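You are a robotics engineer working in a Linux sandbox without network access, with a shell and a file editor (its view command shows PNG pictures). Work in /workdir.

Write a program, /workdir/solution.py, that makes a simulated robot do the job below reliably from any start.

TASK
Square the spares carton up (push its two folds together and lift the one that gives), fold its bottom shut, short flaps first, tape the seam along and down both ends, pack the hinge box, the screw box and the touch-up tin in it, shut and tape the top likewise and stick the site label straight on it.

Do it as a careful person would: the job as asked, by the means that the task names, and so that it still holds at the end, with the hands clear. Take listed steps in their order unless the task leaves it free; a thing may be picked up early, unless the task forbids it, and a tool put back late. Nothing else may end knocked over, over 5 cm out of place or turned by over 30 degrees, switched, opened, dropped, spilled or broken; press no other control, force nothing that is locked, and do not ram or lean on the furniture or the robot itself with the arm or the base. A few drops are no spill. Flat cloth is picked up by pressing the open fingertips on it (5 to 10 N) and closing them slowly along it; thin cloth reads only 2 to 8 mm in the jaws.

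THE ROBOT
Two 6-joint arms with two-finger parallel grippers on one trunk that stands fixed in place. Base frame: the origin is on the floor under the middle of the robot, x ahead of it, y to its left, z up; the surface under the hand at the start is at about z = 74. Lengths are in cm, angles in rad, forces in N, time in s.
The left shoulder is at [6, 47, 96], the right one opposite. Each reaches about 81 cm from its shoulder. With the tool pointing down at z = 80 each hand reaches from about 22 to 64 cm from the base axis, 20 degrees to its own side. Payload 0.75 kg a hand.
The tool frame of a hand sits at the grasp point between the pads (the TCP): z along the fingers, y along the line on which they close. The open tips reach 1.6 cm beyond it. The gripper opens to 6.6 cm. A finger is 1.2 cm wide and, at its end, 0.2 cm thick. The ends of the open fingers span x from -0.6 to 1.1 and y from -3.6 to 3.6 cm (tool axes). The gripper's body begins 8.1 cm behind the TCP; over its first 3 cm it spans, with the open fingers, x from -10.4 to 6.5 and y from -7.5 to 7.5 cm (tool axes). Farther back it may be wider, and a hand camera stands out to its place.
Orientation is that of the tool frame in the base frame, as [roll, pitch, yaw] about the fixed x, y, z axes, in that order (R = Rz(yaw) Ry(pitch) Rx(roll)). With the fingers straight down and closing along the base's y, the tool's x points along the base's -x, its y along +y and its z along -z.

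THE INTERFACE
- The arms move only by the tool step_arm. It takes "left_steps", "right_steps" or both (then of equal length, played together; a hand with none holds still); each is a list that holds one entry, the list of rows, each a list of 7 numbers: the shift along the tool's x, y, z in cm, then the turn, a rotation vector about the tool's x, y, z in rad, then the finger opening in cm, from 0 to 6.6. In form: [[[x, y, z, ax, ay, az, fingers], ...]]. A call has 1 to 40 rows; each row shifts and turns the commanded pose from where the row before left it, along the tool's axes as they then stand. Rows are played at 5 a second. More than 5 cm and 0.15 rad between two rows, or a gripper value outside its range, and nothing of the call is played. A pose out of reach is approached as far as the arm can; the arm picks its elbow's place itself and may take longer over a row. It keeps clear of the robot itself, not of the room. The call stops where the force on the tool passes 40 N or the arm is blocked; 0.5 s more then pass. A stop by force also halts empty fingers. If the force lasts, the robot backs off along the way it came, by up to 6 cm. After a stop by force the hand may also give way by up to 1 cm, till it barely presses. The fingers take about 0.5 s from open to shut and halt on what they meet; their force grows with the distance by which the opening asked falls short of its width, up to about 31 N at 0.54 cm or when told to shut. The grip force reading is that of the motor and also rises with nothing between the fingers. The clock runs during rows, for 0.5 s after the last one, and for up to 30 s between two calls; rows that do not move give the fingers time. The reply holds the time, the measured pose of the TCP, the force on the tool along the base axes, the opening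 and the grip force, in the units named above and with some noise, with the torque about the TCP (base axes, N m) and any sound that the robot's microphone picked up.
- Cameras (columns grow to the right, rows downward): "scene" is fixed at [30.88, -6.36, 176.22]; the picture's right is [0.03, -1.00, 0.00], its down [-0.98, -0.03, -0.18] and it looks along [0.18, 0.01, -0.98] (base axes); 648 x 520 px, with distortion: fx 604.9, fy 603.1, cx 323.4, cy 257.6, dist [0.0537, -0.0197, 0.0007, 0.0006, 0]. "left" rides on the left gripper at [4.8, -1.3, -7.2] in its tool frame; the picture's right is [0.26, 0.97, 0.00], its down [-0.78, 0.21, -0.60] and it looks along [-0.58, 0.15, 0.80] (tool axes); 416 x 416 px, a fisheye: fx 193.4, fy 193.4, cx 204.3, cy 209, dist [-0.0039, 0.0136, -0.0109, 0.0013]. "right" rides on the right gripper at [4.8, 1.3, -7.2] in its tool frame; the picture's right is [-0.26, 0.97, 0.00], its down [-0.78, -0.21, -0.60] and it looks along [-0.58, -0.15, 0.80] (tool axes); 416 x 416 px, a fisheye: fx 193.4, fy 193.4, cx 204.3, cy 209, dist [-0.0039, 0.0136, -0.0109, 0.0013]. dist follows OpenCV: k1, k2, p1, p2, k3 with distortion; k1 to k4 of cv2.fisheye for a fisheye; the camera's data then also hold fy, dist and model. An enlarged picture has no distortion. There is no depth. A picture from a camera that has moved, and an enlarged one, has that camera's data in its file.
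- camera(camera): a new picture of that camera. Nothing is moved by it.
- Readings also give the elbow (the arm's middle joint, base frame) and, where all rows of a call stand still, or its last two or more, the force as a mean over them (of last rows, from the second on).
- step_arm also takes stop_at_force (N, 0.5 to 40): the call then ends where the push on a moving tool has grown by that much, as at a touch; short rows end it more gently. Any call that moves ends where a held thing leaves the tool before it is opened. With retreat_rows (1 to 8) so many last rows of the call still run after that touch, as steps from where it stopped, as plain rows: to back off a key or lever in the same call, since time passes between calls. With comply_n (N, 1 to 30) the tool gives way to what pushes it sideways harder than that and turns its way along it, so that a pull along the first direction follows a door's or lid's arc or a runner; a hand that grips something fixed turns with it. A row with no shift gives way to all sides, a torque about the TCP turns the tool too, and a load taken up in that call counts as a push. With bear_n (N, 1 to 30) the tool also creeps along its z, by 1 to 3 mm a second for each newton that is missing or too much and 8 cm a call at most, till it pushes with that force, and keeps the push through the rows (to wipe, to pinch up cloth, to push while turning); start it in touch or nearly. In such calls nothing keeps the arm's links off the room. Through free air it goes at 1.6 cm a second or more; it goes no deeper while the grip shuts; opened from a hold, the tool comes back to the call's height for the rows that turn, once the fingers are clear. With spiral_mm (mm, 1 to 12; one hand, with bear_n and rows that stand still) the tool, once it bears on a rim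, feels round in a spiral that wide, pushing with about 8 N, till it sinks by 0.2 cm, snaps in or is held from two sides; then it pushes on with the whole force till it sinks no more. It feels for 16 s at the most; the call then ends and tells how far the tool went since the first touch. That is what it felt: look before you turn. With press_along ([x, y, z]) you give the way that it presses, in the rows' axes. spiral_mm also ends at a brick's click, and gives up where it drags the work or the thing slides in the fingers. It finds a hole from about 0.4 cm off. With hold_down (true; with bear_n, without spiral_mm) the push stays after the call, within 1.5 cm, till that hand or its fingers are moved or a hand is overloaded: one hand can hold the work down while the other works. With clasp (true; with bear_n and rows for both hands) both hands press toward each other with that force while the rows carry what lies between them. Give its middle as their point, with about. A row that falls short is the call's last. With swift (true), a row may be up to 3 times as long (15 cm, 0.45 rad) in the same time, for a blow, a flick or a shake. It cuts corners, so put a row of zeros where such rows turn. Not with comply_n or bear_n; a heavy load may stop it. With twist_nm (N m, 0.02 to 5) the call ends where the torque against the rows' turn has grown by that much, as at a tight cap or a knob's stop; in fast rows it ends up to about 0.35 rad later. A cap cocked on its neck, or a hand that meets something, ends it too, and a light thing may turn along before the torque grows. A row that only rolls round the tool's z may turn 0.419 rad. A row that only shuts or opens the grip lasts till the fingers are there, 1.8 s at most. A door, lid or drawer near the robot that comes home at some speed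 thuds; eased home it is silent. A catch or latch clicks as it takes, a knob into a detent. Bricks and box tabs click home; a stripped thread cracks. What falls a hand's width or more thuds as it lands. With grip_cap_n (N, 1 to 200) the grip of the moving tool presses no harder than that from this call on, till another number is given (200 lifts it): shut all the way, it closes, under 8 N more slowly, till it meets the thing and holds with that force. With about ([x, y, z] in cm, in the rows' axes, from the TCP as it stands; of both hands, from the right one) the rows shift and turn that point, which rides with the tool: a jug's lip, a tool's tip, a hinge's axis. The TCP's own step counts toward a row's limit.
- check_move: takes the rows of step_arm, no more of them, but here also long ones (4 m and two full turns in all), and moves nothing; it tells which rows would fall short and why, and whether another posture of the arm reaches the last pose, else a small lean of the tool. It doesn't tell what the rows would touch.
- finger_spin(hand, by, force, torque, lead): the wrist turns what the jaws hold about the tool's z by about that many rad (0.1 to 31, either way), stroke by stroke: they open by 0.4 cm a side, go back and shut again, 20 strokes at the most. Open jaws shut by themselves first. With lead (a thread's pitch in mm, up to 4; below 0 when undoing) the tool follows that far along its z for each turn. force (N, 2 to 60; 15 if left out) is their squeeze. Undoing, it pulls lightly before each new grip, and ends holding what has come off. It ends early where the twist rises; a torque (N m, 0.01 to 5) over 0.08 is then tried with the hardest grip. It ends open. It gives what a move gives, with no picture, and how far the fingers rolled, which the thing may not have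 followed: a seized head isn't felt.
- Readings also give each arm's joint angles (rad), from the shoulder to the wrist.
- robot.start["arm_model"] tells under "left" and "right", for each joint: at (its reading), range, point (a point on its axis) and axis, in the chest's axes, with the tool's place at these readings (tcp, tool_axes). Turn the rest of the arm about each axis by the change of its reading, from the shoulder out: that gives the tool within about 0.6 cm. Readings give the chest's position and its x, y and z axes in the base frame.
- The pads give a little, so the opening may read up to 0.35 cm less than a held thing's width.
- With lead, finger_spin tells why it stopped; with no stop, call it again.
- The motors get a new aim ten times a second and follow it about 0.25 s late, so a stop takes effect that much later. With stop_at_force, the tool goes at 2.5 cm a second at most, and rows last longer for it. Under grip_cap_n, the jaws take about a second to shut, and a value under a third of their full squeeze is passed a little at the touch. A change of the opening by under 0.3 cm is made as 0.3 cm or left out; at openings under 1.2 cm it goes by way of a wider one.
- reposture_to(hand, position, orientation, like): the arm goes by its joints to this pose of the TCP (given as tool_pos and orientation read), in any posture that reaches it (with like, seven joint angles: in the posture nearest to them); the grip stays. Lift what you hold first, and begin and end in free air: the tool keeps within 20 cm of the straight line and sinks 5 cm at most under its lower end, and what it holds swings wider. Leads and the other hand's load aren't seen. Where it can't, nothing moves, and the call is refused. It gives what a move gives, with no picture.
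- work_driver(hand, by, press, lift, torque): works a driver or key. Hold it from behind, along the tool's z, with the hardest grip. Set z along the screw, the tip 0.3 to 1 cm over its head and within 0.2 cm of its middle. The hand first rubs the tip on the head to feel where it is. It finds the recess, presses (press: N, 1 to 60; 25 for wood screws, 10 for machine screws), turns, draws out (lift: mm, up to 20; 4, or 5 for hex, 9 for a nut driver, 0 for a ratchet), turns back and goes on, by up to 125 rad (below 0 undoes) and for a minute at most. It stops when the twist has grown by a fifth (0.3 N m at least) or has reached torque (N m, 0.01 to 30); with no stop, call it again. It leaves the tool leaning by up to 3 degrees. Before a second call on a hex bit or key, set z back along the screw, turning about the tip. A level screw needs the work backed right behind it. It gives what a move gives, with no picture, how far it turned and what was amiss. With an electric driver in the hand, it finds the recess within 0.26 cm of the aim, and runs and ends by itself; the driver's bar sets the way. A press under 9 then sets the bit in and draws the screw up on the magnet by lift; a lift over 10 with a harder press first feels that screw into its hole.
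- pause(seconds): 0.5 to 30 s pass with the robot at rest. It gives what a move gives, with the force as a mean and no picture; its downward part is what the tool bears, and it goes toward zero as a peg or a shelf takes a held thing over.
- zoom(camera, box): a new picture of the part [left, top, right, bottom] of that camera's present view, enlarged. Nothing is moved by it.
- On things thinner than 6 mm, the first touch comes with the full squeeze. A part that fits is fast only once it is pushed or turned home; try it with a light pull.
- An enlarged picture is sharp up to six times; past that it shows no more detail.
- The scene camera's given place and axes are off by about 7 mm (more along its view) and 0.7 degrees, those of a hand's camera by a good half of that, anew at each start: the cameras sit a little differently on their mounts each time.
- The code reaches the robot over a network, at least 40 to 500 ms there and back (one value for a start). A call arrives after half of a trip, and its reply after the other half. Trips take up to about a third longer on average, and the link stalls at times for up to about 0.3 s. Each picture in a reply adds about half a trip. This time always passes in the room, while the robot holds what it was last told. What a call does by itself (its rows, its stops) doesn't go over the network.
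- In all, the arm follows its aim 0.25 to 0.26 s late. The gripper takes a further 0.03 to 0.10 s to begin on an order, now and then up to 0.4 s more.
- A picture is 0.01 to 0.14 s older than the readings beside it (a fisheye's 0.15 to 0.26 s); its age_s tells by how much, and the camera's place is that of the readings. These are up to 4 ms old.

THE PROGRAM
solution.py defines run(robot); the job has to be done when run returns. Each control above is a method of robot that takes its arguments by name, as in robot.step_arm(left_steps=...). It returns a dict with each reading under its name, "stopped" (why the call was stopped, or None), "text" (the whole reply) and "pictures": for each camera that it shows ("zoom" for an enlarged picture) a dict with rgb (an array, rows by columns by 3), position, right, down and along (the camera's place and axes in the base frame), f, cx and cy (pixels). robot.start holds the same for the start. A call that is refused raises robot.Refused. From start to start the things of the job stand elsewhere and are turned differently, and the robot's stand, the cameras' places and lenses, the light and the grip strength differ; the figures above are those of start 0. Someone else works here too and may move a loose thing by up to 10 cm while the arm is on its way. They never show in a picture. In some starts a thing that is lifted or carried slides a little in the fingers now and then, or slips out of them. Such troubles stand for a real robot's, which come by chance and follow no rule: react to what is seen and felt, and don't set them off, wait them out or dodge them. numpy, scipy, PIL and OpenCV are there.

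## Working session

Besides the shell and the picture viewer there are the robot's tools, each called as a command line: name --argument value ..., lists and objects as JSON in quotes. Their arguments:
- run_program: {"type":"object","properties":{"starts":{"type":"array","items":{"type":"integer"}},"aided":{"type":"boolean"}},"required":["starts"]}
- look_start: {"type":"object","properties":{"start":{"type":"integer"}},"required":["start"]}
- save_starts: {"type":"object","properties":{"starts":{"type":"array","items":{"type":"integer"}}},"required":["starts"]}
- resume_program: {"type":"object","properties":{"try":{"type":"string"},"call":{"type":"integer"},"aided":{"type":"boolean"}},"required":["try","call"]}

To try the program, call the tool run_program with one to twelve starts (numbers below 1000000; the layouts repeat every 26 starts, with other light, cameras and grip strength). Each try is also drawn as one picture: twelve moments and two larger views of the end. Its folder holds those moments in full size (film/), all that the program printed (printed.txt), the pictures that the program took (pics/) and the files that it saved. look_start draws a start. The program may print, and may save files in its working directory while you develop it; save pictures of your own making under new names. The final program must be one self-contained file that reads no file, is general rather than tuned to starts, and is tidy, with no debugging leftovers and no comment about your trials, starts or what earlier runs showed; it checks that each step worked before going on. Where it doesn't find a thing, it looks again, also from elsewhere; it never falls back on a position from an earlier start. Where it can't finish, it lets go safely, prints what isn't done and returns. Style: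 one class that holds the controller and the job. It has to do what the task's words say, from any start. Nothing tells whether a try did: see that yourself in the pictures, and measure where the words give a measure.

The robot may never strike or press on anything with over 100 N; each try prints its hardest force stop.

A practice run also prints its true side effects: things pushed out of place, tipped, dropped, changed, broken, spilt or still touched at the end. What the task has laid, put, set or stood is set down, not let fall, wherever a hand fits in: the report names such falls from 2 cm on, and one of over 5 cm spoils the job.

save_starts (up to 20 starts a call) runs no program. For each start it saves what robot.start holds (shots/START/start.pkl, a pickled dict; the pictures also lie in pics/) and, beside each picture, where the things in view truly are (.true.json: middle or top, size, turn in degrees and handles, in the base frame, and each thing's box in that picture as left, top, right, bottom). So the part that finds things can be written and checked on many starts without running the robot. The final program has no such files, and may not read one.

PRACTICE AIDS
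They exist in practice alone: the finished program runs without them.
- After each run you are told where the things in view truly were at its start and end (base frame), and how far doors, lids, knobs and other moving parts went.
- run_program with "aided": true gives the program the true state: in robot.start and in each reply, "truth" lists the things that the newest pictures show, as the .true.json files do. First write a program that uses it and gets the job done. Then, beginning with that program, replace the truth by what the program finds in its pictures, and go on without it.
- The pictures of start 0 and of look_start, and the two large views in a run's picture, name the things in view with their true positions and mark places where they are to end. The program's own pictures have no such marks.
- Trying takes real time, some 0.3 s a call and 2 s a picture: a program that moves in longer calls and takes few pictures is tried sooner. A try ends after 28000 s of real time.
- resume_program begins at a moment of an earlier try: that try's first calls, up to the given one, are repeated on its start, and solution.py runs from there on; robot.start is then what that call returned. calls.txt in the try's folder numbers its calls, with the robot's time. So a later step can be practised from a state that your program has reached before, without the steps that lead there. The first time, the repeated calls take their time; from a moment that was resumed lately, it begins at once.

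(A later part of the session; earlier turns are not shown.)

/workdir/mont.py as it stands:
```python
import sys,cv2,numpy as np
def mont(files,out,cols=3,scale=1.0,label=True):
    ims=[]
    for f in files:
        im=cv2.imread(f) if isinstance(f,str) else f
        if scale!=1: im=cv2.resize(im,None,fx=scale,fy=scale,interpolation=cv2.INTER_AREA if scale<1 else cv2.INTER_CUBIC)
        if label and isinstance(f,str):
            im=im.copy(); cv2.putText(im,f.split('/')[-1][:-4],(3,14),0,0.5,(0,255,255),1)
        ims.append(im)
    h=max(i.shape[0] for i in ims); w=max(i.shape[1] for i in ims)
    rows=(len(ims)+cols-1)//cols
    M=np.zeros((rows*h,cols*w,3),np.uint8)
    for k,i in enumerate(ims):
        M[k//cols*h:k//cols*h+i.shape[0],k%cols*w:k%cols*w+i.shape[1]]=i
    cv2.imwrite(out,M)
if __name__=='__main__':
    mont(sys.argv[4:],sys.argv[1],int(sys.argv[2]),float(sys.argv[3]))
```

View /tmp/a.png

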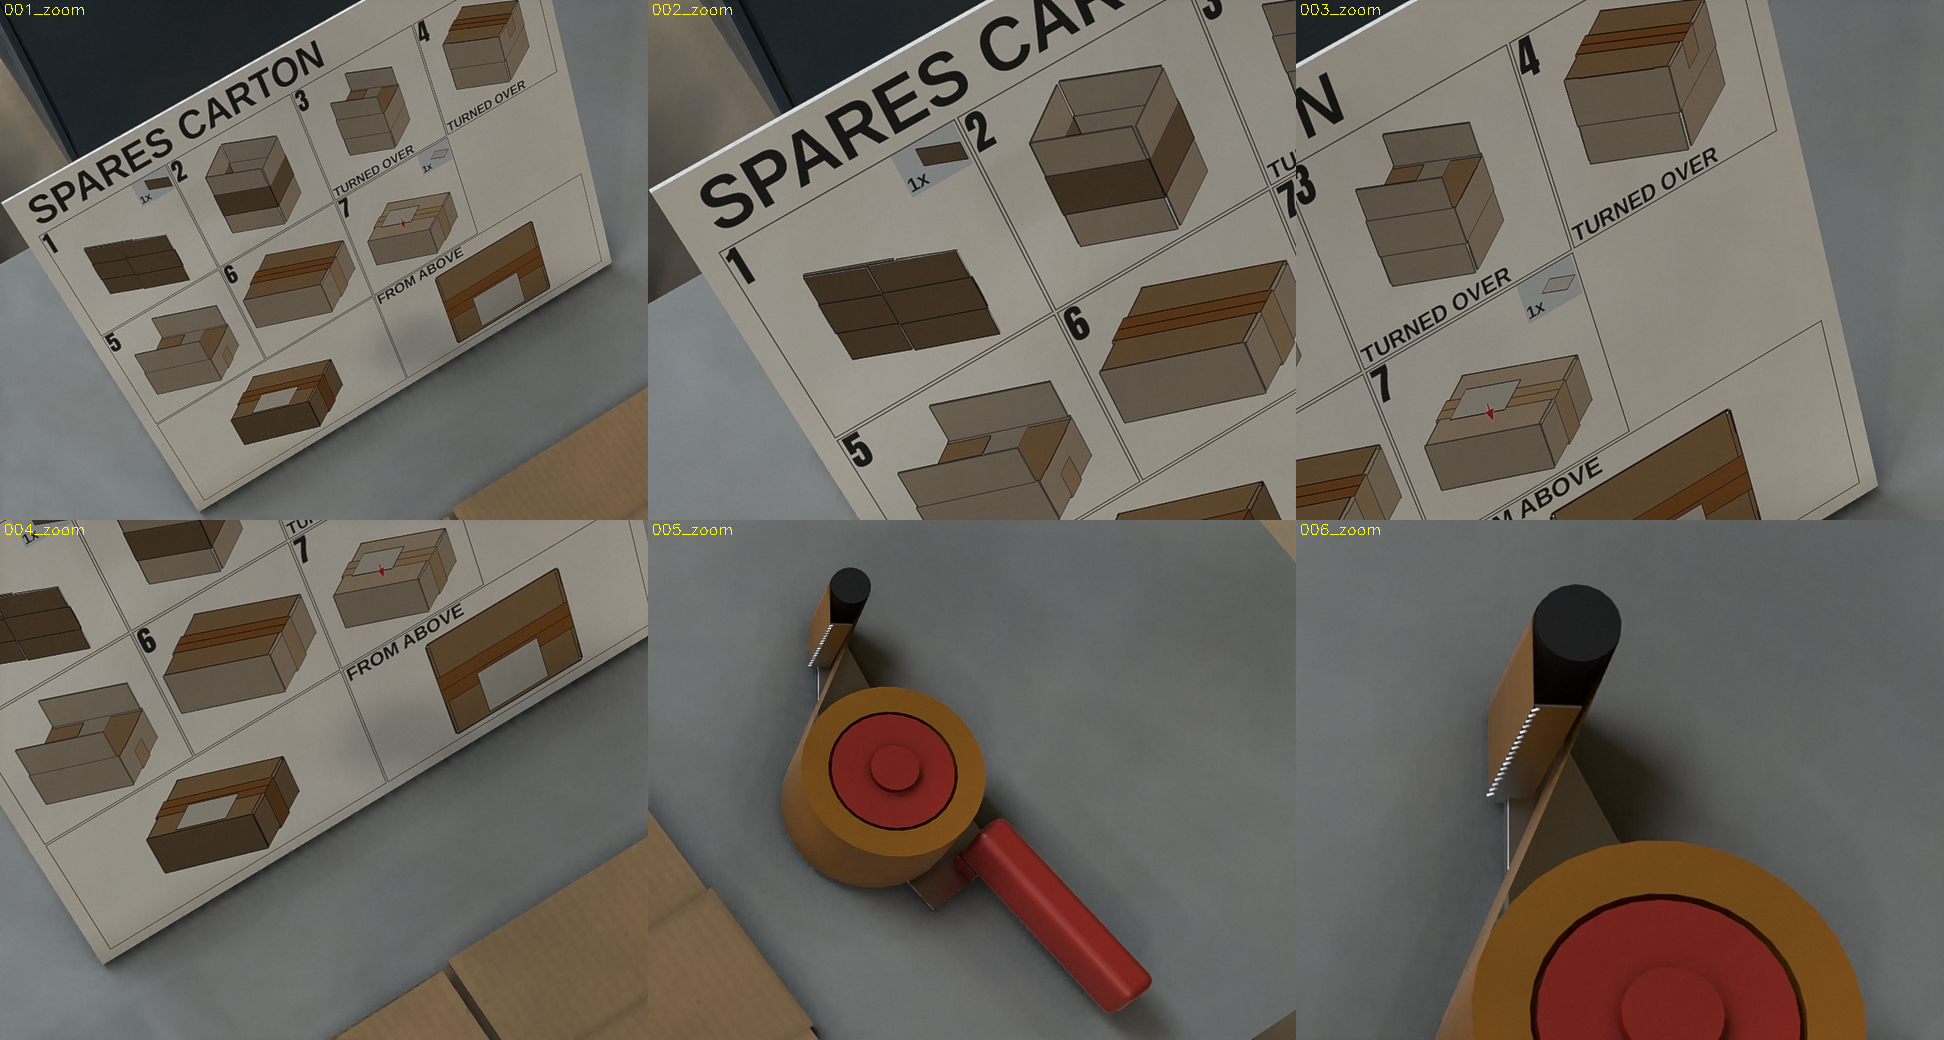

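View /tmp/b.png

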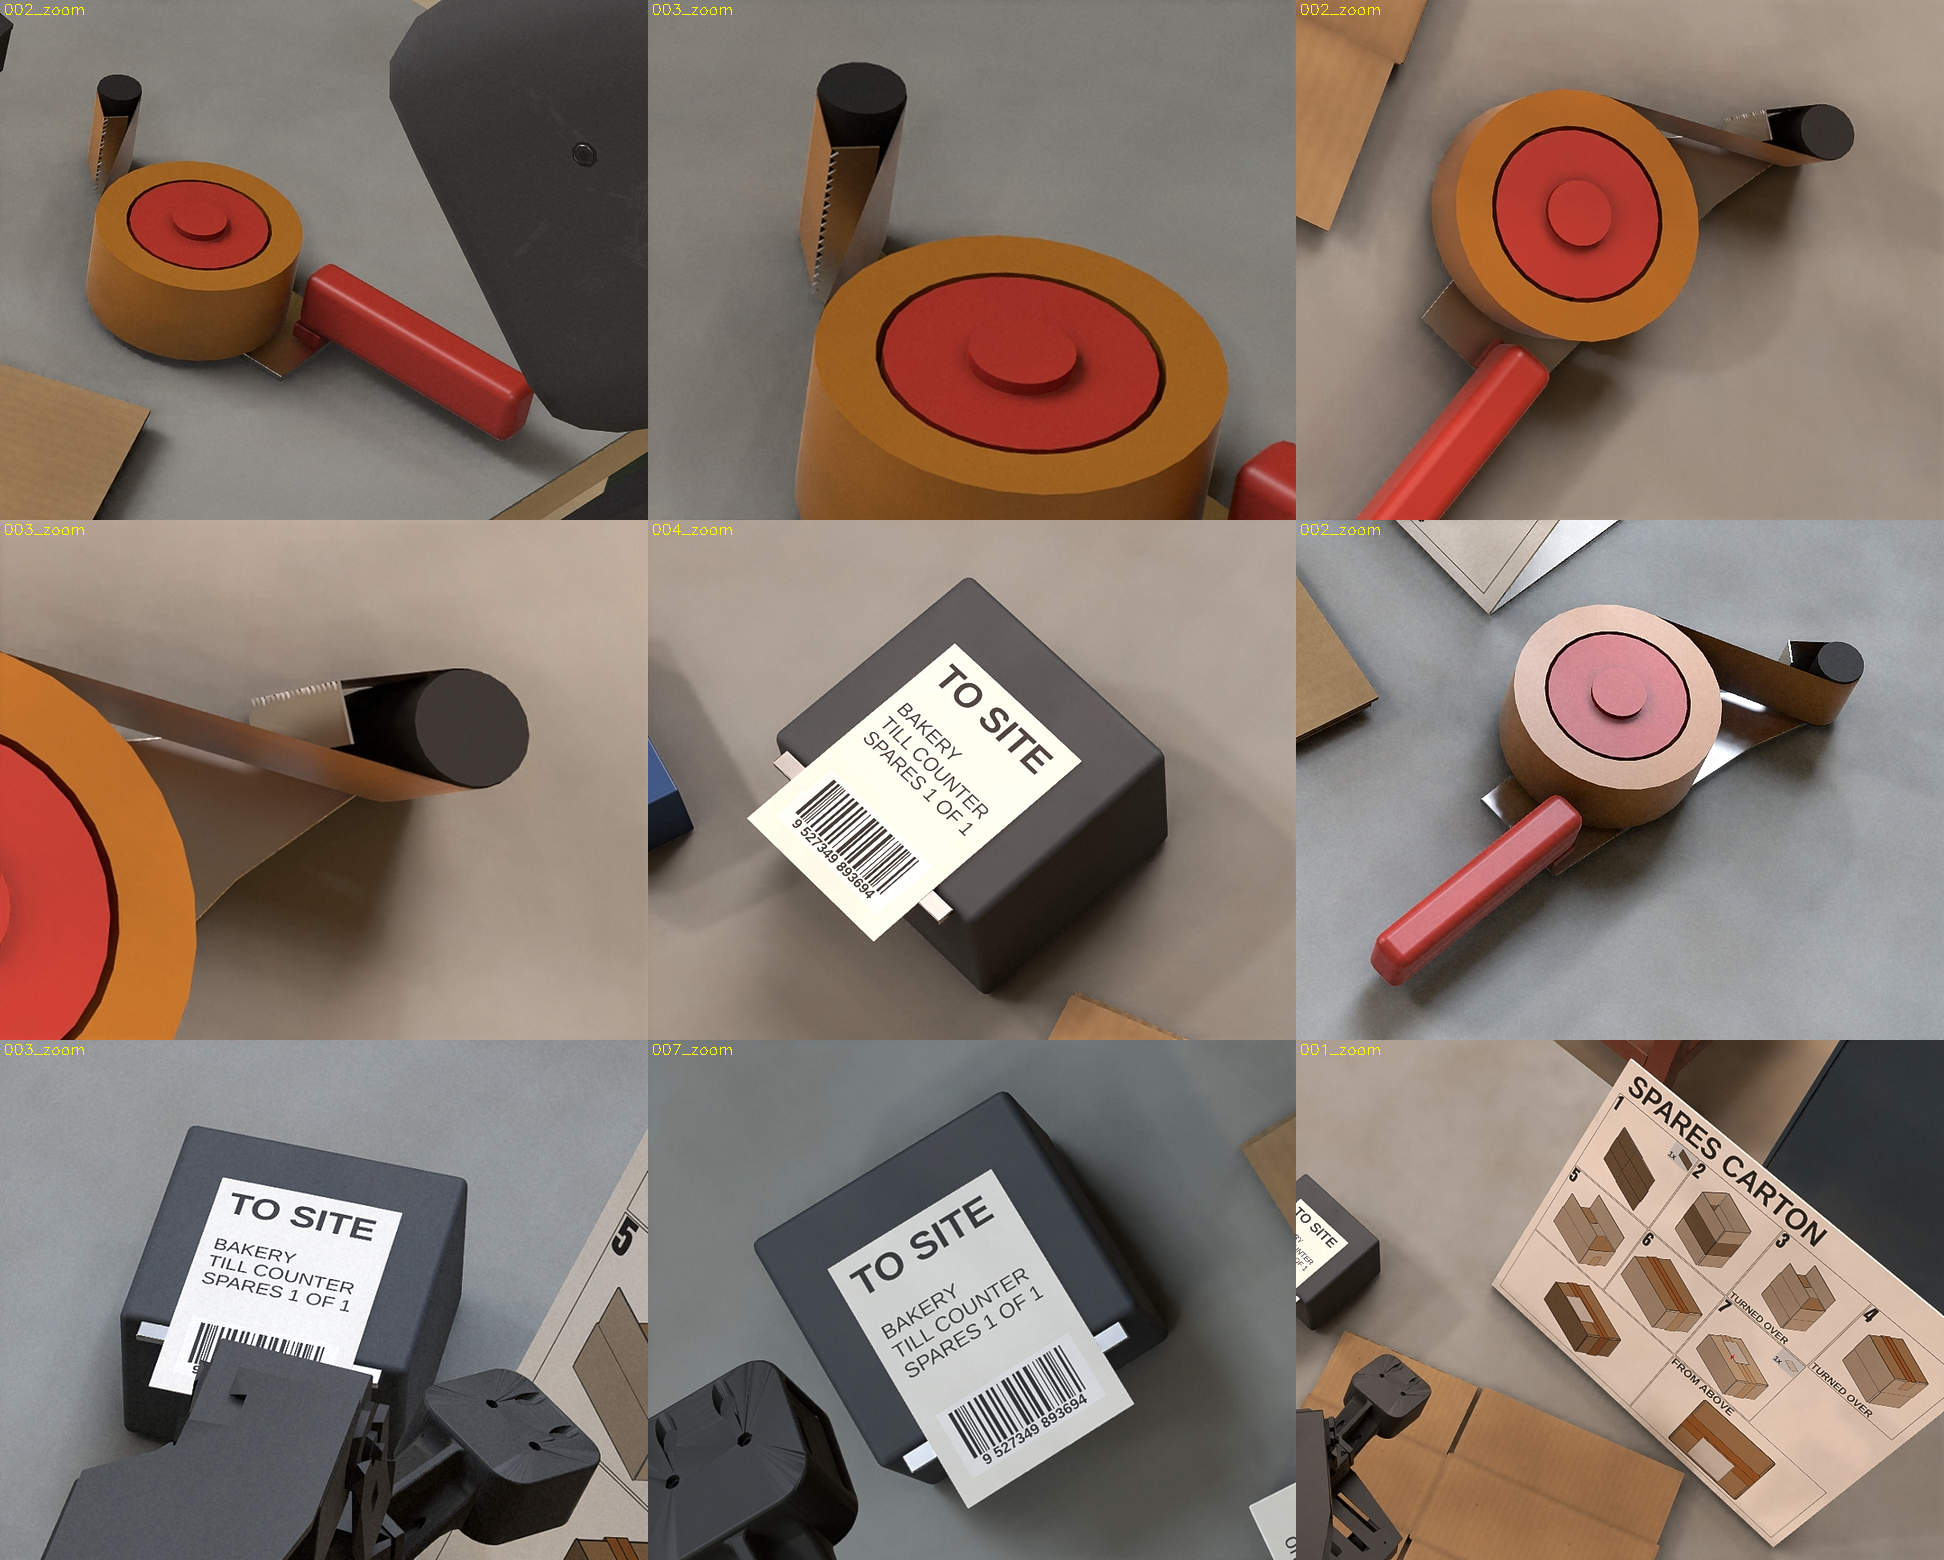

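```bash
mkdir -p /workdir/dev && cd /workdir
cat > dev/kin.py <<'EOF'
import math
import numpy as np
from scipy.spatial.transform import Rotation as Rot

SIDE = {'left': 1.0, 'right': -1.0}
UPPER, FORE, HAND, CRANK = 30.59, 30.0, 20.0, 0.1974
LIMITS = np.array([[-3.05, 3.05], [-1.815, 1.2217], [0.035, 3.106], [-3.054, 3.054], [-1.8326, 2.199], [-3.054, 3.054]])
X, Y, Z = np.eye(3)


def unit(v):
    v = np.asarray(v, float)
    return v / np.linalg.norm(v)


def rot(axis, angle):
    return Rot.from_rotvec(unit(axis) * angle).as_matrix()


def rotvec(R):
    return Rot.from_matrix(R).as_rotvec()


def pose(p, R=None):
    T = np.eye(4)
    T[:3, 3] = p
    if R is not None:
        T[:3, :3] = R
    return T


def inv(T):
    return pose(-T[:3, :3].T @ T[:3, 3], T[:3, :3].T)


def app(T, P):
    return np.asarray(P, float) @ T[:3, :3].T + T[:3, 3]


def frame_zy(z, y):
    z = unit(z)
    x = unit(np.cross(y, z))
    return np.column_stack([x, np.cross(z, x), z])


def frame_zx(z, x):
    z = unit(z)
    y = unit(np.cross(z, x))
    return np.column_stack([np.cross(y, z), y, z])


def Rz(a):
    c, s = math.cos(a), math.sin(a)
    return np.array([[c, -s, 0], [s, c, 0], [0, 0, 1.0]])


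def Ry(a):
    c, s = math.cos(a), math.sin(a)
    return np.array([[c, 0, s], [0, 1.0, 0], [-s, 0, c]])


def Rx(a):
    c, s = math.cos(a), math.sin(a)
    return np.array([[1.0, 0, 0], [0, c, -s], [0, s, c]])


def shoulder(hand):
    return np.array([6.0, 47.0 * SIDE[hand], 96.0])


def fk(hand, q, links=False):
    m = -SIDE[hand]
    R = Rz(m * q[0])
    elbow = shoulder(hand) + R @ Ry(q[1] + CRANK) @ Z * UPPER
    R = R @ Ry(q[1] + q[2])
    wrist = elbow + R[:, 2] * FORE
    R = R @ Rz(m * q[3]) @ Ry(q[4]) @ Rz(m * q[5])
    T = pose(wrist + R[:, 2] * HAND, R)
    return (T, elbow, wrist) if links else T


def ik(hand, T):
    """Both wrist postures (elbow up) for a tool pose, and how far the wrist is inside the arm's reach."""
    m = -SIDE[hand]
    w = T[:3, 3] - T[:3, 2] * HAND - shoulder(hand)
    d = float(np.linalg.norm(w))
    spare = UPPER + FORE - d
    d = min(d, UPPER + FORE - 1e-6)
    head = math.atan2(w[1], w[0])
    lean = math.atan2(math.hypot(w[0], w[1]), w[2])
    a = math.acos(max(-1, min(1, (UPPER ** 2 + d * d - FORE ** 2) / (2 * UPPER * d))))
    b = math.acos(max(-1, min(1, (FORE ** 2 + d * d - UPPER ** 2) / (2 * FORE * d))))
    q1 = lean - a - CRANK
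    W = (Rz(head) @ Ry(lean + b)).T @ T[:3, :3]
    bend = math.acos(max(-1, min(1, W[2, 2])))
    out = []
    for s in (1, -1):
        out.append(np.array([m * head, q1, lean + b - q1, m * math.atan2(s * W[1, 2], s * W[0, 2]), s * bend,
                             m * math.atan2(s * W[2, 1], -s * W[2, 0])]))
    return out, spare
EOF
cat > dev/mk.py <<'EOF'
import sys
src=''.join(open('/workdir/dev/'+f).read()+'\n\n' for f in sys.argv[1:])
open('/workdir/solution.py','w').write(src)
compile(src,'solution.py','exec')
EOF
cd dev; python3 - <<'EOF'
from kin import *
import pickle
np.set_printoptions(precision=3,suppress=True,linewidth=200)
for k in (0,3,9,11):
    s=pickle.load(open(f'../shots/{k}/start.pkl','rb'))
    for h in SIDE:
        q=np.delete(s['arm_model'][h]['at'],2)
        T=fk(h,q)
        Rm=Rot.from_euler('xyz',s[h+'_orientation']).as_matrix()
        print(k,h,T[:3,3]-s[h+'_tool_pos'],rotvec(Rm.T@T[:3,:3]),ik(h,T)[0][0]-q, s['chest position'], s[h+'_tool_pos'])
EOF
cat > e1.py <<'EOF'
import os, time
np.set_printoptions(precision=2,suppress=True,linewidth=200)
def meas(s,h): return pose(s[h+'_tool_pos'],Rot.from_euler('xyz',s[h+'_orientation']).as_matrix())
def rows(A,B,n,g):
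    out=[];rv=rotvec(A[:3,:3].T@B[:3,:3])/n; dp=(B[:3,3]-A[:3,3])/n
    R=A[:3,:3]
    for i in range(n):
        out.append([*map(float,R.T@dp),*map(float,rv),g]); R=R@Rot.from_rotvec(rv).as_matrix()
    return out
def run(robot):
    print(os.getcwd(), os.listdir('.')[:10])
    s=robot.start
    C=meas(s,'right')
    def go(T,n,g=6.6,**k):
        nonlocal C
        t0=time.time()
        s=robot.step_arm(right_steps=[rows(C,T,n,g)],**k); C=T
        M=meas(s,'right')
        print('t',s['time'],'err',M[:3,3]-C[:3,3],np.degrees(rotvec(M[:3,:3]@C[:3,:3].T)),'F',s['right_force'],s['stopped'],list(s['pictures']),round(time.time()-t0,2))
        return s
    D=frame_zy(-Z,Y)
    s=go(pose([40,-30,100],D),8)
    print(s['text']); print([k for k in s])
    for i in range(3): go(C,2)
    go(pose([50,-30,100],D),4)
    go(pose([50,-30,90],D),4)
    go(pose([50,-20,90],D),4)
    for i in range(2): go(C,2)
    for i in range(4): go(pose(C[:3,3]+[0,-0.3,0],D),1)
    for i in range(4): go(pose(C[:3,3]+[0,0,0.3],D),1)
    for i in range(4): go(pose(C[:3,3]+[0,0,-0.3],D),1)
    go(pose([40,-40,100],D),8)
    go(pose([40,-40,80],D),8,0.0)
    s=go(pose([40,-40,72],D),16,0.0,stop_at_force=5)
    print(s['text'])
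    M=meas(s,'right');print(M[:3,3])
    s=go(C,2,0.0);print(s['right_tool_pos'])
    s=go(pose(C[:3,3]+[0,0,3],D),3,0.0);print(s['right_tool_pos'])
    r=robot.check_move(right_steps=[[[0,30,0,0,0,0,0]]]);print(r)
    t0=time.time();r=robot.camera(camera='right');print(r['text'],list(r),time.time()-t0)
    r=robot.camera(camera='scene')
EOF
python3 mk.py kin.py e1.py
```

```text
0 left [ 0.03  -0.034 -0.047] [-0.     0.001  0.   ] [ 0. -0.  0.  0. -0.  0.] [-0.01, -0.0, 96.0] [32.86, 12.86, 99.59]
0 right [ 0.025  0.025 -0.059] [ 0.  0. -0.] [ 0. -0.  0. -0. -0.  0.] [-0.01, -0.0, 96.0] [33.03, -12.28, 102.45]
3 left [ 0.038 -0.014 -0.055] [-0.     0.001  0.002] [ 0. -0.  0.  0. -0.  0.] [-0.01, 0.01, 96.0] [45.33, 30.74, 98.83]
3 right [ 0.033  0.05  -0.059] [0.001 0.001 0.   ] [ 0. -0.  0. -0. -0.  0.] [-0.01, 0.01, 96.0] [28.17, -6.15, 105.59]
9 left [ 0.052 -0.012 -0.019] [-0.     0.001  0.002] [ 0.  0. -0. -0.  0.  0.] [-0.01, -0.0, 96.0] [37.63, 37.98, 99.39]
9 right [-0.     0.005 -0.08 ] [-0.     0.001 -0.   ] [ 0.  0. -0. -0.  0.  0.] [-0.01, -0.0, 96.0] [35.17, 0.11, 95.12]
11 left [ 0.027 -0.027 -0.054] [-0.     0.001  0.   ] [ 0. -0. -0.  0.  0.  0.] [-0.0, -0.02, 95.99] [34.03, 9.23, 101.94]
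11 right [ 0.014  0.027 -0.023] [-0.     0.001  0.   ] [ 0. -0.  0.  0.  0.  0.] [-0.0, -0.02, 95.99] [37.3, -25.43, 101.88]
```

run_program --starts '[1]'

```text
start 1: the program ran to its end; ended at 32 s after 29 calls; force stops 0; side effects: none; picture: runs/004_start1/film.png
truly, at the start (base frame, cm): hinge box middle [38.5, 15.8, 75.8], turned 174.0 degrees; spares carton inside top [40.5, -1.5, 82.8], turned -90.0 degrees; screw box middle [28.6, 33.2, 75.9], turned 3.0 degrees; touch-up tin middle [29.2, 24.1, 76.0], turned 175.0 degrees; site label middle [55.5, 23.0, 81.5], turned -90.0 degrees; spares carton left bottom flap middle [36.0, 2.0, 74.9], turned to 0.0 degrees (shut 90.0, open 0.0); spares carton front bottom flap middle [35.6, -1.5, 74.2], turned to 0.0 degrees (shut 90.0, open 0.0); label feeder middle [58.1, 23.0, 77.7], turned -90.0 degrees; spares carton left wall middle [45.0, 2.0, 74.9], turned to 2.0 degrees (shut 90.0, open 0.0); spares carton back bottom flap middle [35.6, -18.5, 75.2], turned to 0.0 degrees (shut 90.0, open 0.0); spares carton back wall middle [45.0, -18.5, 75.2], turned to 178.0 degrees (shut 90.0, open 0.0); spares carton left top flap middle [54.0, 2.0, 74.9], turned to 0.0 degrees (shut 90.0, open 0.0); spares carton front top flap middle [54.4, -1.5, 74.2], turned to 0.0 degrees (shut 90.0, open 0.0); spares carton back top flap middle [54.4, -18.5, 75.2], turned to 0.0 degrees (shut 90.0, open 0.0)
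truly, at the end (base frame, cm): hinge box middle [38.5, 15.8, 75.8], turned 174.0 degrees; spares carton inside top [40.5, -1.5, 82.8], turned -90.0 degrees; screw box middle [28.6, 33.2, 75.9], turned 3.0 degrees; touch-up tin middle [29.2, 24.1, 76.0], turned 175.0 degrees; site label middle [55.5, 23.0, 81.5], turned -90.0 degrees; red tape gun middle [45.9, -43.3, 76.9], turned 5.0 degrees; spares carton right bottom flap middle [36.0, -22.0, 74.5], turned to -0.0 degrees (shut 90.0, open 0.0); spares carton right wall middle [45.0, -22.0, 74.5], turned to 2.0 degrees (shut 90.0, open 0.0); spares carton back bottom flap middle [35.6, -18.5, 75.2], turned to 0.0 degrees (shut 90.0, open 0.0); spares carton back wall middle [45.0, -18.5, 75.2], turned to 178.0 degrees (shut 90.0, open 0.0); spares carton back top flap middle [54.4, -18.5, 75.2], turned to 0.0 degrees (shut 90.0, open 0.0); label feeder middle [58.1, 23.0, 77.7], turned -90.0 degrees; spares carton left bottom flap middle [36.0, 2.0, 74.9], turned to 0.0 degrees (shut 90.0, open 0.0); spares carton front bottom flap middle [35.6, -1.5, 74.2], turned to 0.0 degrees (shut 90.0, open 0.0); spares carton left wall middle [45.0, 2.0, 74.9], turned to 2.0 degrees (shut 90.0, open 0.0); spares carton front top flap middle [54.4, -1.5, 74.2], turned to 0.0 degrees (shut 90.0, open 0.0)
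truly, parts that move: spares carton left bottom flap turns from 90 (shut) to 0 (open) degrees: 0 at the start, 0 to 0 on the way, 0 at the end; spares carton front bottom flap turns from 90 (shut) to 0 (open) degrees: 0 at the start, 0 to 0 on the way, 0 at the end; spares carton left wall turns from 90 (shut) to 0 (open) degrees: 2 at the start, 2 to 2 on the way, 2 at the end; spares carton back bottom flap turns from 90 (shut) to 0 (open) degrees: 0 at the start, 0 to 0 on the way, 0 at the end; spares carton back wall turns from 90 (shut) to 0 (open) degrees: 178 at the start, 178 to 178 on the way, 178 at the end; spares carton left top flap turns from 90 (shut) to 0 (open) degrees: 0 at the start, 0 to 0 on the way, 0 at the end; spares carton front top flap turns from 90 (shut) to 0 (open) degrees: 0 at the start, 0 to 0 on the way, 0 at the end; spares carton back top flap turns from 90 (shut) to 0 (open) degrees: 0 at the start, 0 to 0 on the way, 0 at the end
  -0.09] F [4.8, 1.9, 2.0] None [] 0.47
t 14.9 err [-0.06  0.17 -0.22] [0.32 0.69 0.03] F [4.7, 3.8, 1.2] None [] 0.46
t 15.7 err [-0.1   0.15 -0.57] [0.21 0.69 0.03] F [5.0, 2.5, 0.3] None [] 0.46
t 16.5 err [-0.23  0.1  -0.88] [-0.02  1.09  0.03] F [4.2, 3.1, -2.4] None [] 0.86
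t 17.3 err [-0.34  0.   -1.18] [-0.21  1.49 -0.03] F [4.4, 2.0, -2.8] None [] 0.48
t 18.3 err [-0.41 -0.03 -1.33] [-0.38  1.83  0.04] F [1.3, -0.2, -2.8] None [] 0.55
t 19.2 err [-0.39 -0.02 -1.03] [-0.32  1.72 -0.02] F [2.5, 2.2, -2.2] None [] 0.48
t 20.0 err [-0.3   0.01 -0.74] [-0.09  1.38 -0.03] F [2.6, 1.5, -0.4] None [] 0.45
t 20.8 err [-0.12  0.12 -0.47] [ 0.09  0.92 -0.02] F [5.4, 3.3, -0.3] None [] 0.48
t 21.6 err [-0.17  0.08 -0.41] [ 0.09  0.92 -0.02] F [5.2, 2.6, 0.3] None [] 0.86
t 23.8 err [ 0.25 -0.14 -0.56] [ 0.72  0.4  -0.09] F [5.6, 1.5, 0.7] None [] 1.28
t 26.1 err [0.27 0.21 0.25] [ 1.01 -0.4  -0.09] F [0.8, 0.0, 2.5] None [] 1.27
t 29.0 err [0.14 0.34 3.6 ] [ 1.01 -0.29 -0.09] F [1.7, -0.4, 3.3] stopped in row 11 (right hand): the force on the tool changed by as much as was asked; the commanded pose now lies on the row's line, as far along as the tool got [] 2.13
time: 29.0
left_tool_pos: [36.73, 25.29, 104.93]
left_orientation: [3.135, -0.014, 3.14]
left_force: [0.6, 0.7, 0.4]
left_torque: [0.0, 0.05, -0.01]
left_gripper_width: 6.6
left_grasp_force: 0.1
left_joint angles: [0.614, 0.066, 0.0, 1.525, 0.002, 1.566, 0.611]
left_elbow: [12.5, 42.41, 125.51]
right_tool_pos: [40.14, -39.66, 75.6]
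right_orientation: [3.124, 0.005, 3.14]
right_force: [1.7, -0.4, 3.3]
right_torque: [-0.01, 0.0, -0.01]
right_gripper_width: 0.0
right_grasp_force: 17.7
right_joint angles: [0.202, 0.442, 0.0, 2.115, 0.03, 0.576, 0.178]
right_elbow: [23.79, -43.3, 120.59]
right joints allow a turn about the tool's z of: [2.793, -3.142]
chest position: [0.01, 0.01, 96.01]
chest axes: [[1.0, 0.0, 0.0001], [0.0, 1.0, -0.0001], [-0.0001, 0.0001, 1.0]]
stopped in row 11 (right hand): the force on the tool changed by as much as was asked; the commanded pose now lies on the row's line, as far along as the tool got
[ 40.14 -39.66  75.6 ]
t 30.1 err [0.02 0.37 3.6 ] [ 1.24  0.11 -0.21] F [-0.2, -0.2, -1.0] None [] 0.81
[40.02, -39.63, 75.6]
t 31.4 err [-0.3   0.36  3.15] [1.18 0.8  0.02] F [3.3, 0.0, -4.2] None [] 0.78
[39.7, -39.64, 78.15]
{'stopped': None, 'text': 'every row is in reach', 'every row is in reach': '', 'pictures': {}}
taken ['stopped', 'text', 'taken', 'pictures'] 0.627575159072876
```

```bash
cd /workdir; head -42 runs/004_start1/printed.txt | cut -c1-260 | grep -v '^left\|^chest'; head -12 runs/004_start1/calls.txt | cut -c1-200; ls runs/004_start1/film; python3 -c "
import cv2;print(cv2.imread('runs/004_start1/film.png').shape);import glob;print(cv2.imread(glob.glob('runs/004_start1/film/*')[0]).shape)"
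```

```text
/workdir/runs/004_start1 ['.link', 'solution.py', 'printed.txt', 'pics']
t 2.2 err [ 0.33  0.   -0.39] [ 0.04  0.92 -0.21] F [6.1, 2.2, 0.3] None [] 1.35
time: 2.2
right_tool_pos: [40.33, -30.0, 99.61]
right_orientation: [3.141, -0.016, 3.138]
right_force: [6.1, 2.2, 0.3]
right_torque: [-0.12, 0.04, 0.02]
right_gripper_width: 6.6
right_grasp_force: 0.0
right_joint angles: [0.456, 0.108, 0.0, 1.651, 0.009, 1.398, 0.457]
right_elbow: [14.19, -43.01, 125.2]
right joints allow a turn about the tool's z of: [2.618, -3.491]
['stopped', 'text', 'time', 'left_tool_pos', 'left_orientation', 'left_force', 'left_torque', 'left_gripper_width', 'left_grasp_force', 'left_joint angles', 'left_elbow', 'right_tool_pos', 'right_orientation', 'right_force', 'right_torque', 'right_gripper_widt
t 3.2 err [ 0.29 -0.01 -0.41] [ 0.09  0.92 -0.09] F [6.3, 3.7, 1.0] None [] 0.59
t 4.2 err [ 0.29 -0.01 -0.41] [ 0.09  0.92 -0.09] F [6.0, 3.0, 1.4] None [] 0.58
t 5.3 err [ 0.29 -0.01 -0.41] [ 0.09  0.92 -0.09] F [6.8, 2.2, 1.6] None [] 0.58
t 6.7 err [-0.16 -0.23 -0.08] [ 0.38  0.4  -0.09] F [-5.7, -1.7, -2.8] None [] 1.33
t 8.1 err [0.03 0.04 0.52] [ 0.55 -0.   -0.09] F [1.7, 0.1, 2.2] None [] 0.94
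t 9.5 err [-0.35 -0.06  0.24] [0.49 0.29 0.2 ] F [-6.6, -3.8, -0.7] None [] 0.86
t 10.5 err [-0.32 -0.04  0.26] [0.49 0.29 0.09] F [-7.0, -4.8, -0.9] None [] 0.6
t 11.6 err [-0.32 -0.04  0.26] [0.49 0.29 0.09] F [-6.7, -4.0, -0.7] None [] 0.89
t 12.4 err [-0.24  0.13  0.24] [ 0.49  0.29 -0.04] F [-4.3, -2.5, 0.5] None [] 0.47
t 13.2 err [-0.12  0.21  0.18] [ 0.49  0.29 -0.09] F [2.7, 2.0, 1.4] None [] 0.5
t 14.0 err [-0.05  0.2  -0.01] [ 0.38  0.4  -0.09] F [4.8, 1.9, 2.0] None [] 0.47
t 14.9 err [-0.06  0.17 -0.22] [0.32 0.69 0.03] F [4.7, 3.8, 1.2] None [] 0.46
t 15.7 err [-0.1   0.15 -0.57] [0.21 0.69 0.03] F [5.0, 2.5, 0.3] None [] 0.46
t 16.5 err [-0.23  0.1  -0.88] [-0.02  1.09  0.03] F [4.2, 3.1, -2.4] None [] 0.86
t 17.3 err [-0.34  0.   -1.18] [-0.21  1.49 -0.03] F [4.4, 2.0, -2.8] None [] 0.48
t 18.3 err [-0.41 -0.03 -1.33] [-0.38  1.83  0.04] F [1.3, -0.2, -2.8] None [] 0.55
t 19.2 err [-0.39 -0.02 -1.03] [-0.32  1.72 -0.02] F [2.5, 2.2, -2.2] None [] 0.48
t 20.0 err [-0.3   0.01 -0.74] [-0.09  1.38 -0.03] F [2.6, 1.5, -0.4] None [] 0.45
t 20.8 err [-0.12  0.12 -0.47] [ 0.09  0.92 -0.02] F [5.4, 3.3, -0.3] None [] 0.48
1 2.2 s step_arm
2 3.2 s step_arm
3 4.2 s step_arm
4 5.3 s step_arm
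5 6.7 s step_arm
6 8.1 s step_arm
7 9.5 s step_arm
8 10.5 s step_arm
9 11.6 s step_arm
10 12.4 s step_arm
11 13.2 s step_arm
12 14.0 s step_arm
00_0s.png
01_5s.png
02_5s.png
03_11s.png
04_16s.png
05_21s.png
06_21s.png
07_26s.png
08_31s.png
09_32s.png
10_32s.png
11_32s.png
(1000, 1280, 3)
(400, 640, 3)
```

View /workdir/runs/004_start1/film.png

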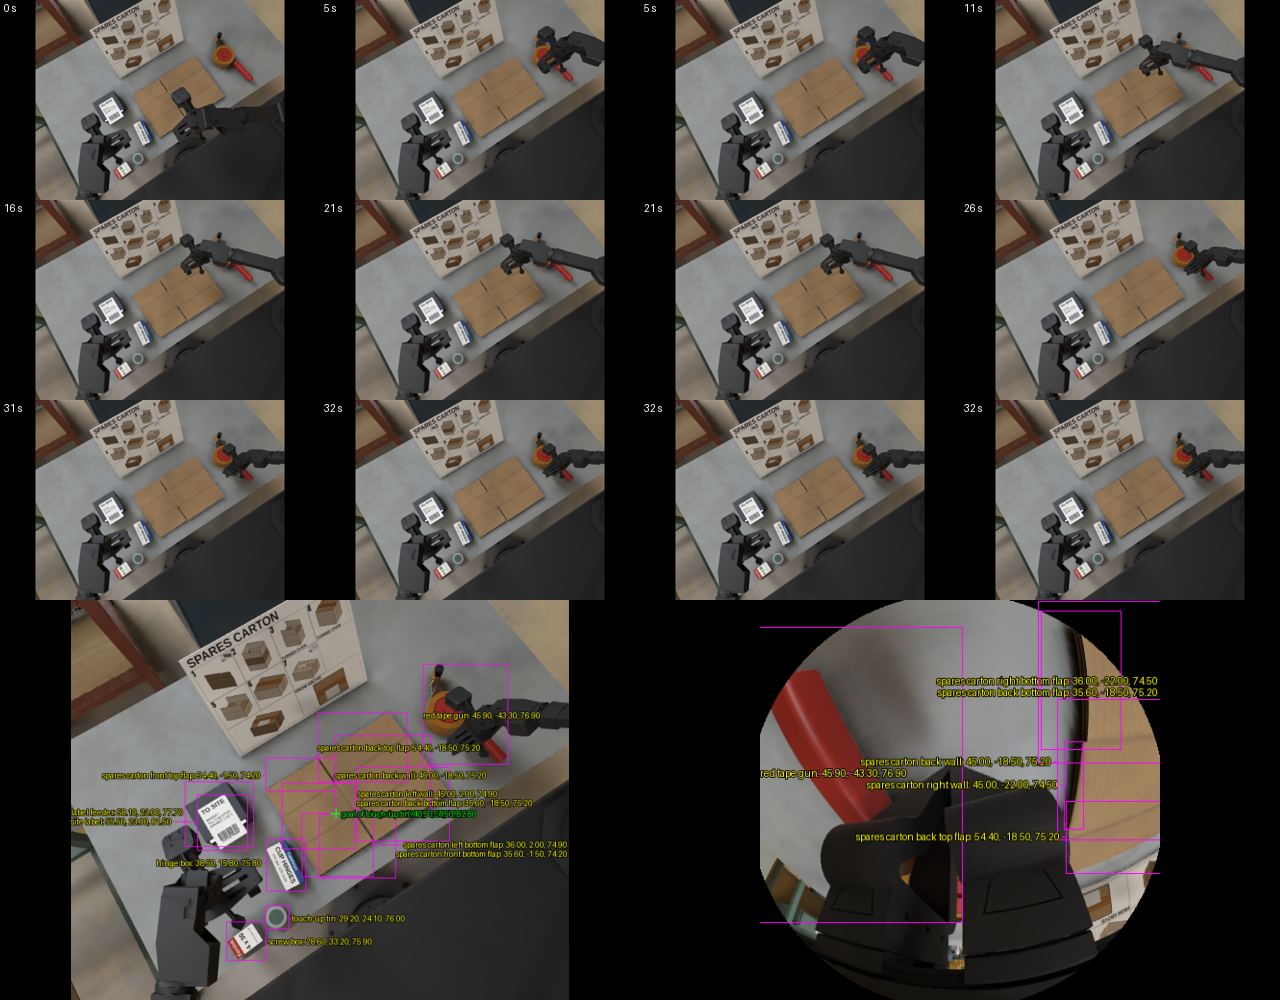

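```bash
cd /workdir/dev; cat > base.py <<'EOF'
import pickle, json, os, time
import cv2
np.set_printoptions(precision=2, suppress=True, linewidth=200)
HANDS = ('left', 'right')
rad = math.radians


def blend(A, B, t):
    R = A[:3, :3] @ Rot.from_rotvec(rotvec(A[:3, :3].T @ B[:3, :3]) * t).as_matrix()
    return pose(A[:3, 3] + t * (B[:3, 3] - A[:3, 3]), R)


class Base:
    def __init__(self, robot, state=None):
        self.robot = robot
        self.now = robot.start
        self.calls = 0
        self.cmd = {h: self.read(h) for h in HANDS} if 'left_tool_pos' in self.now else {}
        self.jaw = {h: 6.6 for h in HANDS}
        self.things = {}
        if state:
            d = pickle.load(open(state, 'rb'))
            self.__dict__.update(d)
        self.note(robot.start)

    def save(self, name):
        d = {k: v for k, v in self.__dict__.items() if k != 'robot'}
        d['now'] = {k: v for k, v in self.now.items() if k != 'pictures'}
        pickle.dump(d, open(name + '.pkl', 'wb'))
        self.log('saved', name, 'call', self.calls)

    def log(self, *a):
        with open('log.txt', 'a') as f:
            print(*a, file=f)

    def note(self, r):
        for t in r.get('truth', []):
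            self.things[t['name'].replace('spares carton ', '')] = dict(t, call=self.calls)

    def call(self, name, **k):
        r = getattr(self.robot, name)(**k)
        self.calls += 1
        if 'left_tool_pos' in r:
            self.now = r
        self.note(r)
        return r

    def read(self, h):
        return pose(self.now[h + '_tool_pos'], Rot.from_euler('xyz', self.now[h + '_orientation']).as_matrix())

    def joints(self, h):
        return np.delete(self.now[h + '_joint angles'], 2)

    def force(self, h):
        return np.array(self.now[h + '_force'])

    def move(self, left=None, right=None, speed=15.0, turn=0.7, jaws=None, wait=0, **opts):
        """Play key poses (lists of equal length for both hands). Returns why it stopped, or None."""
        keys = {h: ([k] if isinstance(k, np.ndarray) else list(k)) for h, k in zip(HANDS, (left, right)) if k is not None}
        self.jaw.update(jaws or {})
        for h in jaws or {}:
            keys.setdefault(h, [self.cmd[h]])
        count = max(len(k) for k in keys.values())
        paths = {h: [self.cmd[h]] for h in keys}
        for i in range(count):
            ends = {h: (paths[h][-1], keys[h][min(i, len(keys[h]) - 1)]) for h in keys}
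            n = max(max(np.linalg.norm(B[:3, 3] - A[:3, 3]) / min(speed / 5, 4.9),
                        np.linalg.norm(rotvec(A[:3, :3].T @ B[:3, :3])) / min(turn / 5, 0.148)) for A, B in ends.values())
            n = max(1, math.ceil(n - 1e-6))
            for h, (A, B) in ends.items():
                paths[h] += [blend(A, B, (j + 1) / n) for j in range(n)]
        for p in paths.values():
            p += [p[-1]] * wait
        total = len(next(iter(paths.values()))) - 1
        for first in range(0, total, 40):
            last = min(total, first + 40)
            args = {}
            for h, p in paths.items():
                rows = []
                for A, B in zip(p[first:last], p[first + 1:last + 1]):
                    D = inv(A) @ B
                    rows.append([*map(float, D[:3, 3]), *map(float, rotvec(D[:3, :3])), float(self.jaw[h])])
                args[h + '_steps'] = [rows]
            r = self.call('step_arm', **args, **opts)
            if r['stopped']:
                for h, p in paths.items():
                    self.cmd[h] = self.nearest(p[first:last + 1], self.read(h))
                self.log('  STOP', r['stopped'])
                return r['stopped']
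            for h, p in paths.items():
                self.cmd[h] = p[last]
            extra = [l for l in r['text'].split('\n') if not l.startswith(('left_', 'right_', 'time', 'chest', 'left joints', 'right joints'))]
            if extra:
                self.log('  NOTE', self.calls, extra)
        return None

    @staticmethod
    def nearest(path, M):
        fine = [blend(A, B, t) for A, B in zip(path, path[1:]) for t in np.linspace(0, 1, 11)]
        return min(fine, key=lambda T: np.linalg.norm(T[:3, 3] - M[:3, 3]) + 3 * np.linalg.norm(T[:3, :3] - M[:3, :3]))

    def goto(self, h, T, **k):
        return self.move(**{h: T}, **k)

    def grip(self, h, width, wait=2, **k):
        return self.move(jaws={h: width}, wait=wait, **k)

    def settle(self, h, T, tol=0.2, tries=3):
        for _ in range(tries):
            M = self.read(h)
            e = T[:3, 3] - M[:3, 3]
            if np.linalg.norm(e) < tol:
                break
            C = self.cmd[h].copy()
            C[:3, 3] += e
            self.goto(h, C)

    def repose(self, h, T, like=None):
        k = {} if like is None else {'like': [float(v) for v in np.insert(like, 2, 0.0)]}
        r = self.call('reposture_to', hand=h, position=[float(v) for v in T[:3, 3]],
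                      orientation=[float(v) for v in Rot.from_matrix(T[:3, :3]).as_euler('xyz')], **k)
        self.cmd[h] = T
        if r['stopped']:
            self.log('  STOP repose', r['stopped'])
        return r['stopped']

    def pic(self, cam='scene'):
        return self.call('camera', camera=cam)['pictures'][cam]

    def zoom_at(self, P, size, cam='scene'):
        p = self.scene0
        d = np.asarray(P, float) - p['position']
        z = d @ p['along']
        u, v = p['cx'] + p['f'] * (d @ p['right']) / z, p['cy'] + p['f'] * (d @ p['down']) / z
        r = size / 2 * p['f'] / z
        box = [max(0, u - r * 1.24), max(0, v - r), min(647, u + r * 1.24), min(519, v + r)]
        return self.call('zoom', camera=cam, box=[int(b) for b in box])['pictures']['zoom']

    def st(self, tag, hands=HANDS):
        out = [f'[{self.calls}] {tag}']
        for h in hands:
            M = self.read(h)
            out.append(f"{h[0].upper()} p{M[:3, 3].round(1)} e{(M[:3, 3] - self.cmd[h][:3, 3]).round(1)} F{self.force(h)} w{self.now[h + '_gripper_width']}")
        self.log(*out)

    def angles(self):
        ab = lambda n: ''.join(w[0] for w in n.split())
        self.log('     ', ' '.join(f"{ab(n)}={t['now']:.0f}" for n, t in sorted(self.things.items(), key=lambda x: x[0].split()[::-1]) if 'now' in t and t['call'] == self.calls))


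def tip_pose(tip, R, off=(0, 0, 1.6)):
    return pose(np.asarray(tip, float) - R @ np.array(off, float), R)


def clean(pic):
    return {k: v for k, v in pic.items() if k != 'rgb'}
EOF
cat > e2.py <<'EOF'
def run(robot):
    b=Base(robot); b.scene0=clean(robot.start['pictures']['scene'])
    t=b.things['inside']; th=rad(t['yaw']+90)
    u,v=Rz(th)@X,Rz(th)@Y
    O=np.array(t['top'])+4.5*u; O[2]=74
    b.O,b.th=O,th
    P=lambda a,c,w:O+a*u+c*v+w*Z
    def RL(a): return frame_zx(-Z*math.cos(a)-v*math.sin(a), v)
    def RR(a): return frame_zy(-Z*math.cos(a)+v*math.sin(a), v)
    g=4.5
    def right(vv,w,a): return tip_pose(P(0,vv,w),RR(a),(0,-g/2,1.6))
    def left(vv,w,a): return tip_pose(P(0,vv,w),RL(a),(0.6,0,1.6))
    for h,T in (('left',left(13.5,3,rad(50))),('right',right(-30.5,3,rad(28)))):
        b.log(h,ik(h,T))
    b.move(left=left(16,18,rad(50)),right=right(-30.5,18,rad(28)),jaws={'right':g})
    b.move(left=left(13.7,3,rad(50)),right=right(-30.5,3,rad(28)))
    b.st('above')
    b.goto('left',left(13.7,-1.5,rad(50)),stop_at_force=4,speed=3); b.st('L down')
    b.goto('right',right(-30.5,-1.5,rad(28)),stop_at_force=4,speed=3); b.st('R down')
    b.pic('left'); b.pic('right'); b.pic(); b.angles()
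    b.save('s1')
    C=b.cmd['left'].copy(); C[:3,3]+=-1.3*v
    b.goto('left',C,speed=3)
    C=b.cmd['right'].copy(); C[:3,3]+=2.0*v
    b.goto('right',C,speed=3); b.st('push'); b.pic('right'); b.angles()
    for ph in (10,20,30,45,60,75,90):
        f=rad(ph); a=rad(min(45,28+ph*0.5))
        dep=min(g*math.sin(a)-0.7,17*math.sin(f)-0.3)
        F=np.array([-12-17*math.cos(f),0.3+17*math.sin(f)])
        T=right(F[0]+dep/math.tan(max(f,math.pi/2-a))-0.3,F[1]-dep,a)
        b.goto('right',T,speed=5); b.st(f'phi {ph}')
        b.pic(); b.angles()
    b.save('s2')
    C=b.cmd['right'].copy(); C[:3,3]+=-8*v+5*Z
    b.goto('right',C,speed=5); b.st('released'); b.pic(); b.angles()
    b.call('pause',seconds=10); b.pic(); b.angles()
EOF
python3 mk.py kin.py base.py e2.py
```

```text
(no output)
```

run_program --starts '[3]' --aided true

```text
start 3: the program ran to its end; ended at 39 s after 28 calls; force stops 0; side effects: none; picture: runs/005_start3/film.png
truly, at the start (base frame, cm): spares carton middle [42.2, -6.6, 74.2], turned -102.0 degrees; hinge box middle [42.3, 26.4, 75.8], turned -65.0 degrees; spares carton inside top [37.9, -5.7, 82.8], turned -102.0 degrees; screw box middle [38.9, 41.5, 75.9], turned 171.0 degrees; touch-up tin middle [30.3, 20.3, 76.0], turned 22.0 degrees; site label middle [56.5, 17.7, 81.5], turned -104.0 degrees; label feeder middle [59.1, 17.0, 77.7], turned -104.0 degrees; spares carton left bottom flap middle [34.2, -1.3, 74.9], turned to 0.0 degrees (shut 90.0, open 0.0); spares carton front bottom flap middle [33.1, -4.7, 74.2], turned to 0.0 degrees (shut 90.0, open 0.0); spares carton left wall middle [43.0, -3.2, 74.9], turned to 2.0 degrees (shut 90.0, open 0.0); spares carton back bottom flap middle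 [29.6, -21.3, 75.2], turned to 0.0 degrees (shut 90.0, open 0.0); spares carton back wall middle [38.7, -23.2, 75.2], turned to 178.0 degrees (shut 90.0, open 0.0); spares carton left top flap middle [51.8, -5.0, 74.9], turned to 0.0 degrees (shut 90.0, open 0.0); spares carton front top flap middle [51.4, -8.5, 74.2], turned to 0.0 degrees (shut 90.0, open 0.0); spares carton back top flap middle [47.9, -25.2, 75.2], turned to 0.0 degrees (shut 90.0, open 0.0)
truly, at the end (base frame, cm): spares carton middle [42.4, -5.9, 74.2], turned -102.0 degrees; hinge box middle [42.3, 26.4, 75.8], turned -65.0 degrees; spares carton inside top [38.1, -5.0, 82.8], turned -102.0 degrees; screw box middle [38.9, 41.5, 75.9], turned 171.0 degrees; touch-up tin middle [30.3, 20.3, 76.0], turned 22.0 degrees; site label middle [56.5, 17.7, 81.5], turned -104.0 degrees; spares carton left wall middle [43.2, -2.5, 74.9], turned to 2.0 degrees (shut 90.0, open 0.0); spares carton left top flap middle [52.0, -4.4, 74.9], turned to 0.0 degrees (shut 90.0, open 0.0); spares carton left bottom flap middle [34.4, -0.6, 74.9], turned to 0.0 degrees (shut 90.0, open 0.0); spares carton front top flap middle [51.6, -7.9, 74.2], turned to 0.0 degrees (shut 90.0, open 0.0); spares carton front bottom flap middle [33.3, -4.0, 74.2], turned to -0.0 degrees (shut 90.0, open 0.0); label feeder middle [59.1, 17.0, 77.7], turned -104.0 degrees; spares carton back wall middle [38.9, -22.6, 75.2], turned to 178.0 degrees (shut 90.0, open 0.0); spares carton back top flap middle [48.1, -24.5, 75.2], turned to 0.0 degrees (shut 90.0, open 0.0); spares carton back bottom flap middle [29.7, -20.6, 75.2], turned to 0.0 degrees (shut 90.0, open 0.0); red tape gun middle [46.8, -47.6, 76.9], turned -12.0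 degrees
truly, parts that move: spares carton left bottom flap turns from 90 (shut) to 0 (open) degrees: 0 at the start, 0 to 0 on the way, 0 at the end; spares carton front bottom flap turns from 90 (shut) to 0 (open) degrees: 0 at the start, 0 to 0 on the way, -0 at the end; spares carton left wall turns from 90 (shut) to 0 (open) degrees: 2 at the start, 2 to 2 on the way, 2 at the end; spares carton back bottom flap turns from 90 (shut) to 0 (open) degrees: 0 at the start, 0 to 0 on the way, 0 at the end; spares carton back wall turns from 90 (shut) to 0 (open) degrees: 178 at the start, 178 to 178 on the way, 178 at the end; spares carton left top flap turns from 90 (shut) to 0 (open) degrees: 0 at the start, 0 to 0 on the way, 0 at the end; spares carton front top flap turns from 90 (shut) to 0 (open) degrees: 0 at the start, 0 to 0 on the way, 0 at the end; spares carton back top flap turns from 90 (shut) to 0 (open) degrees: 0 at the start, 0 to 0 on the way, 0 at the end
```

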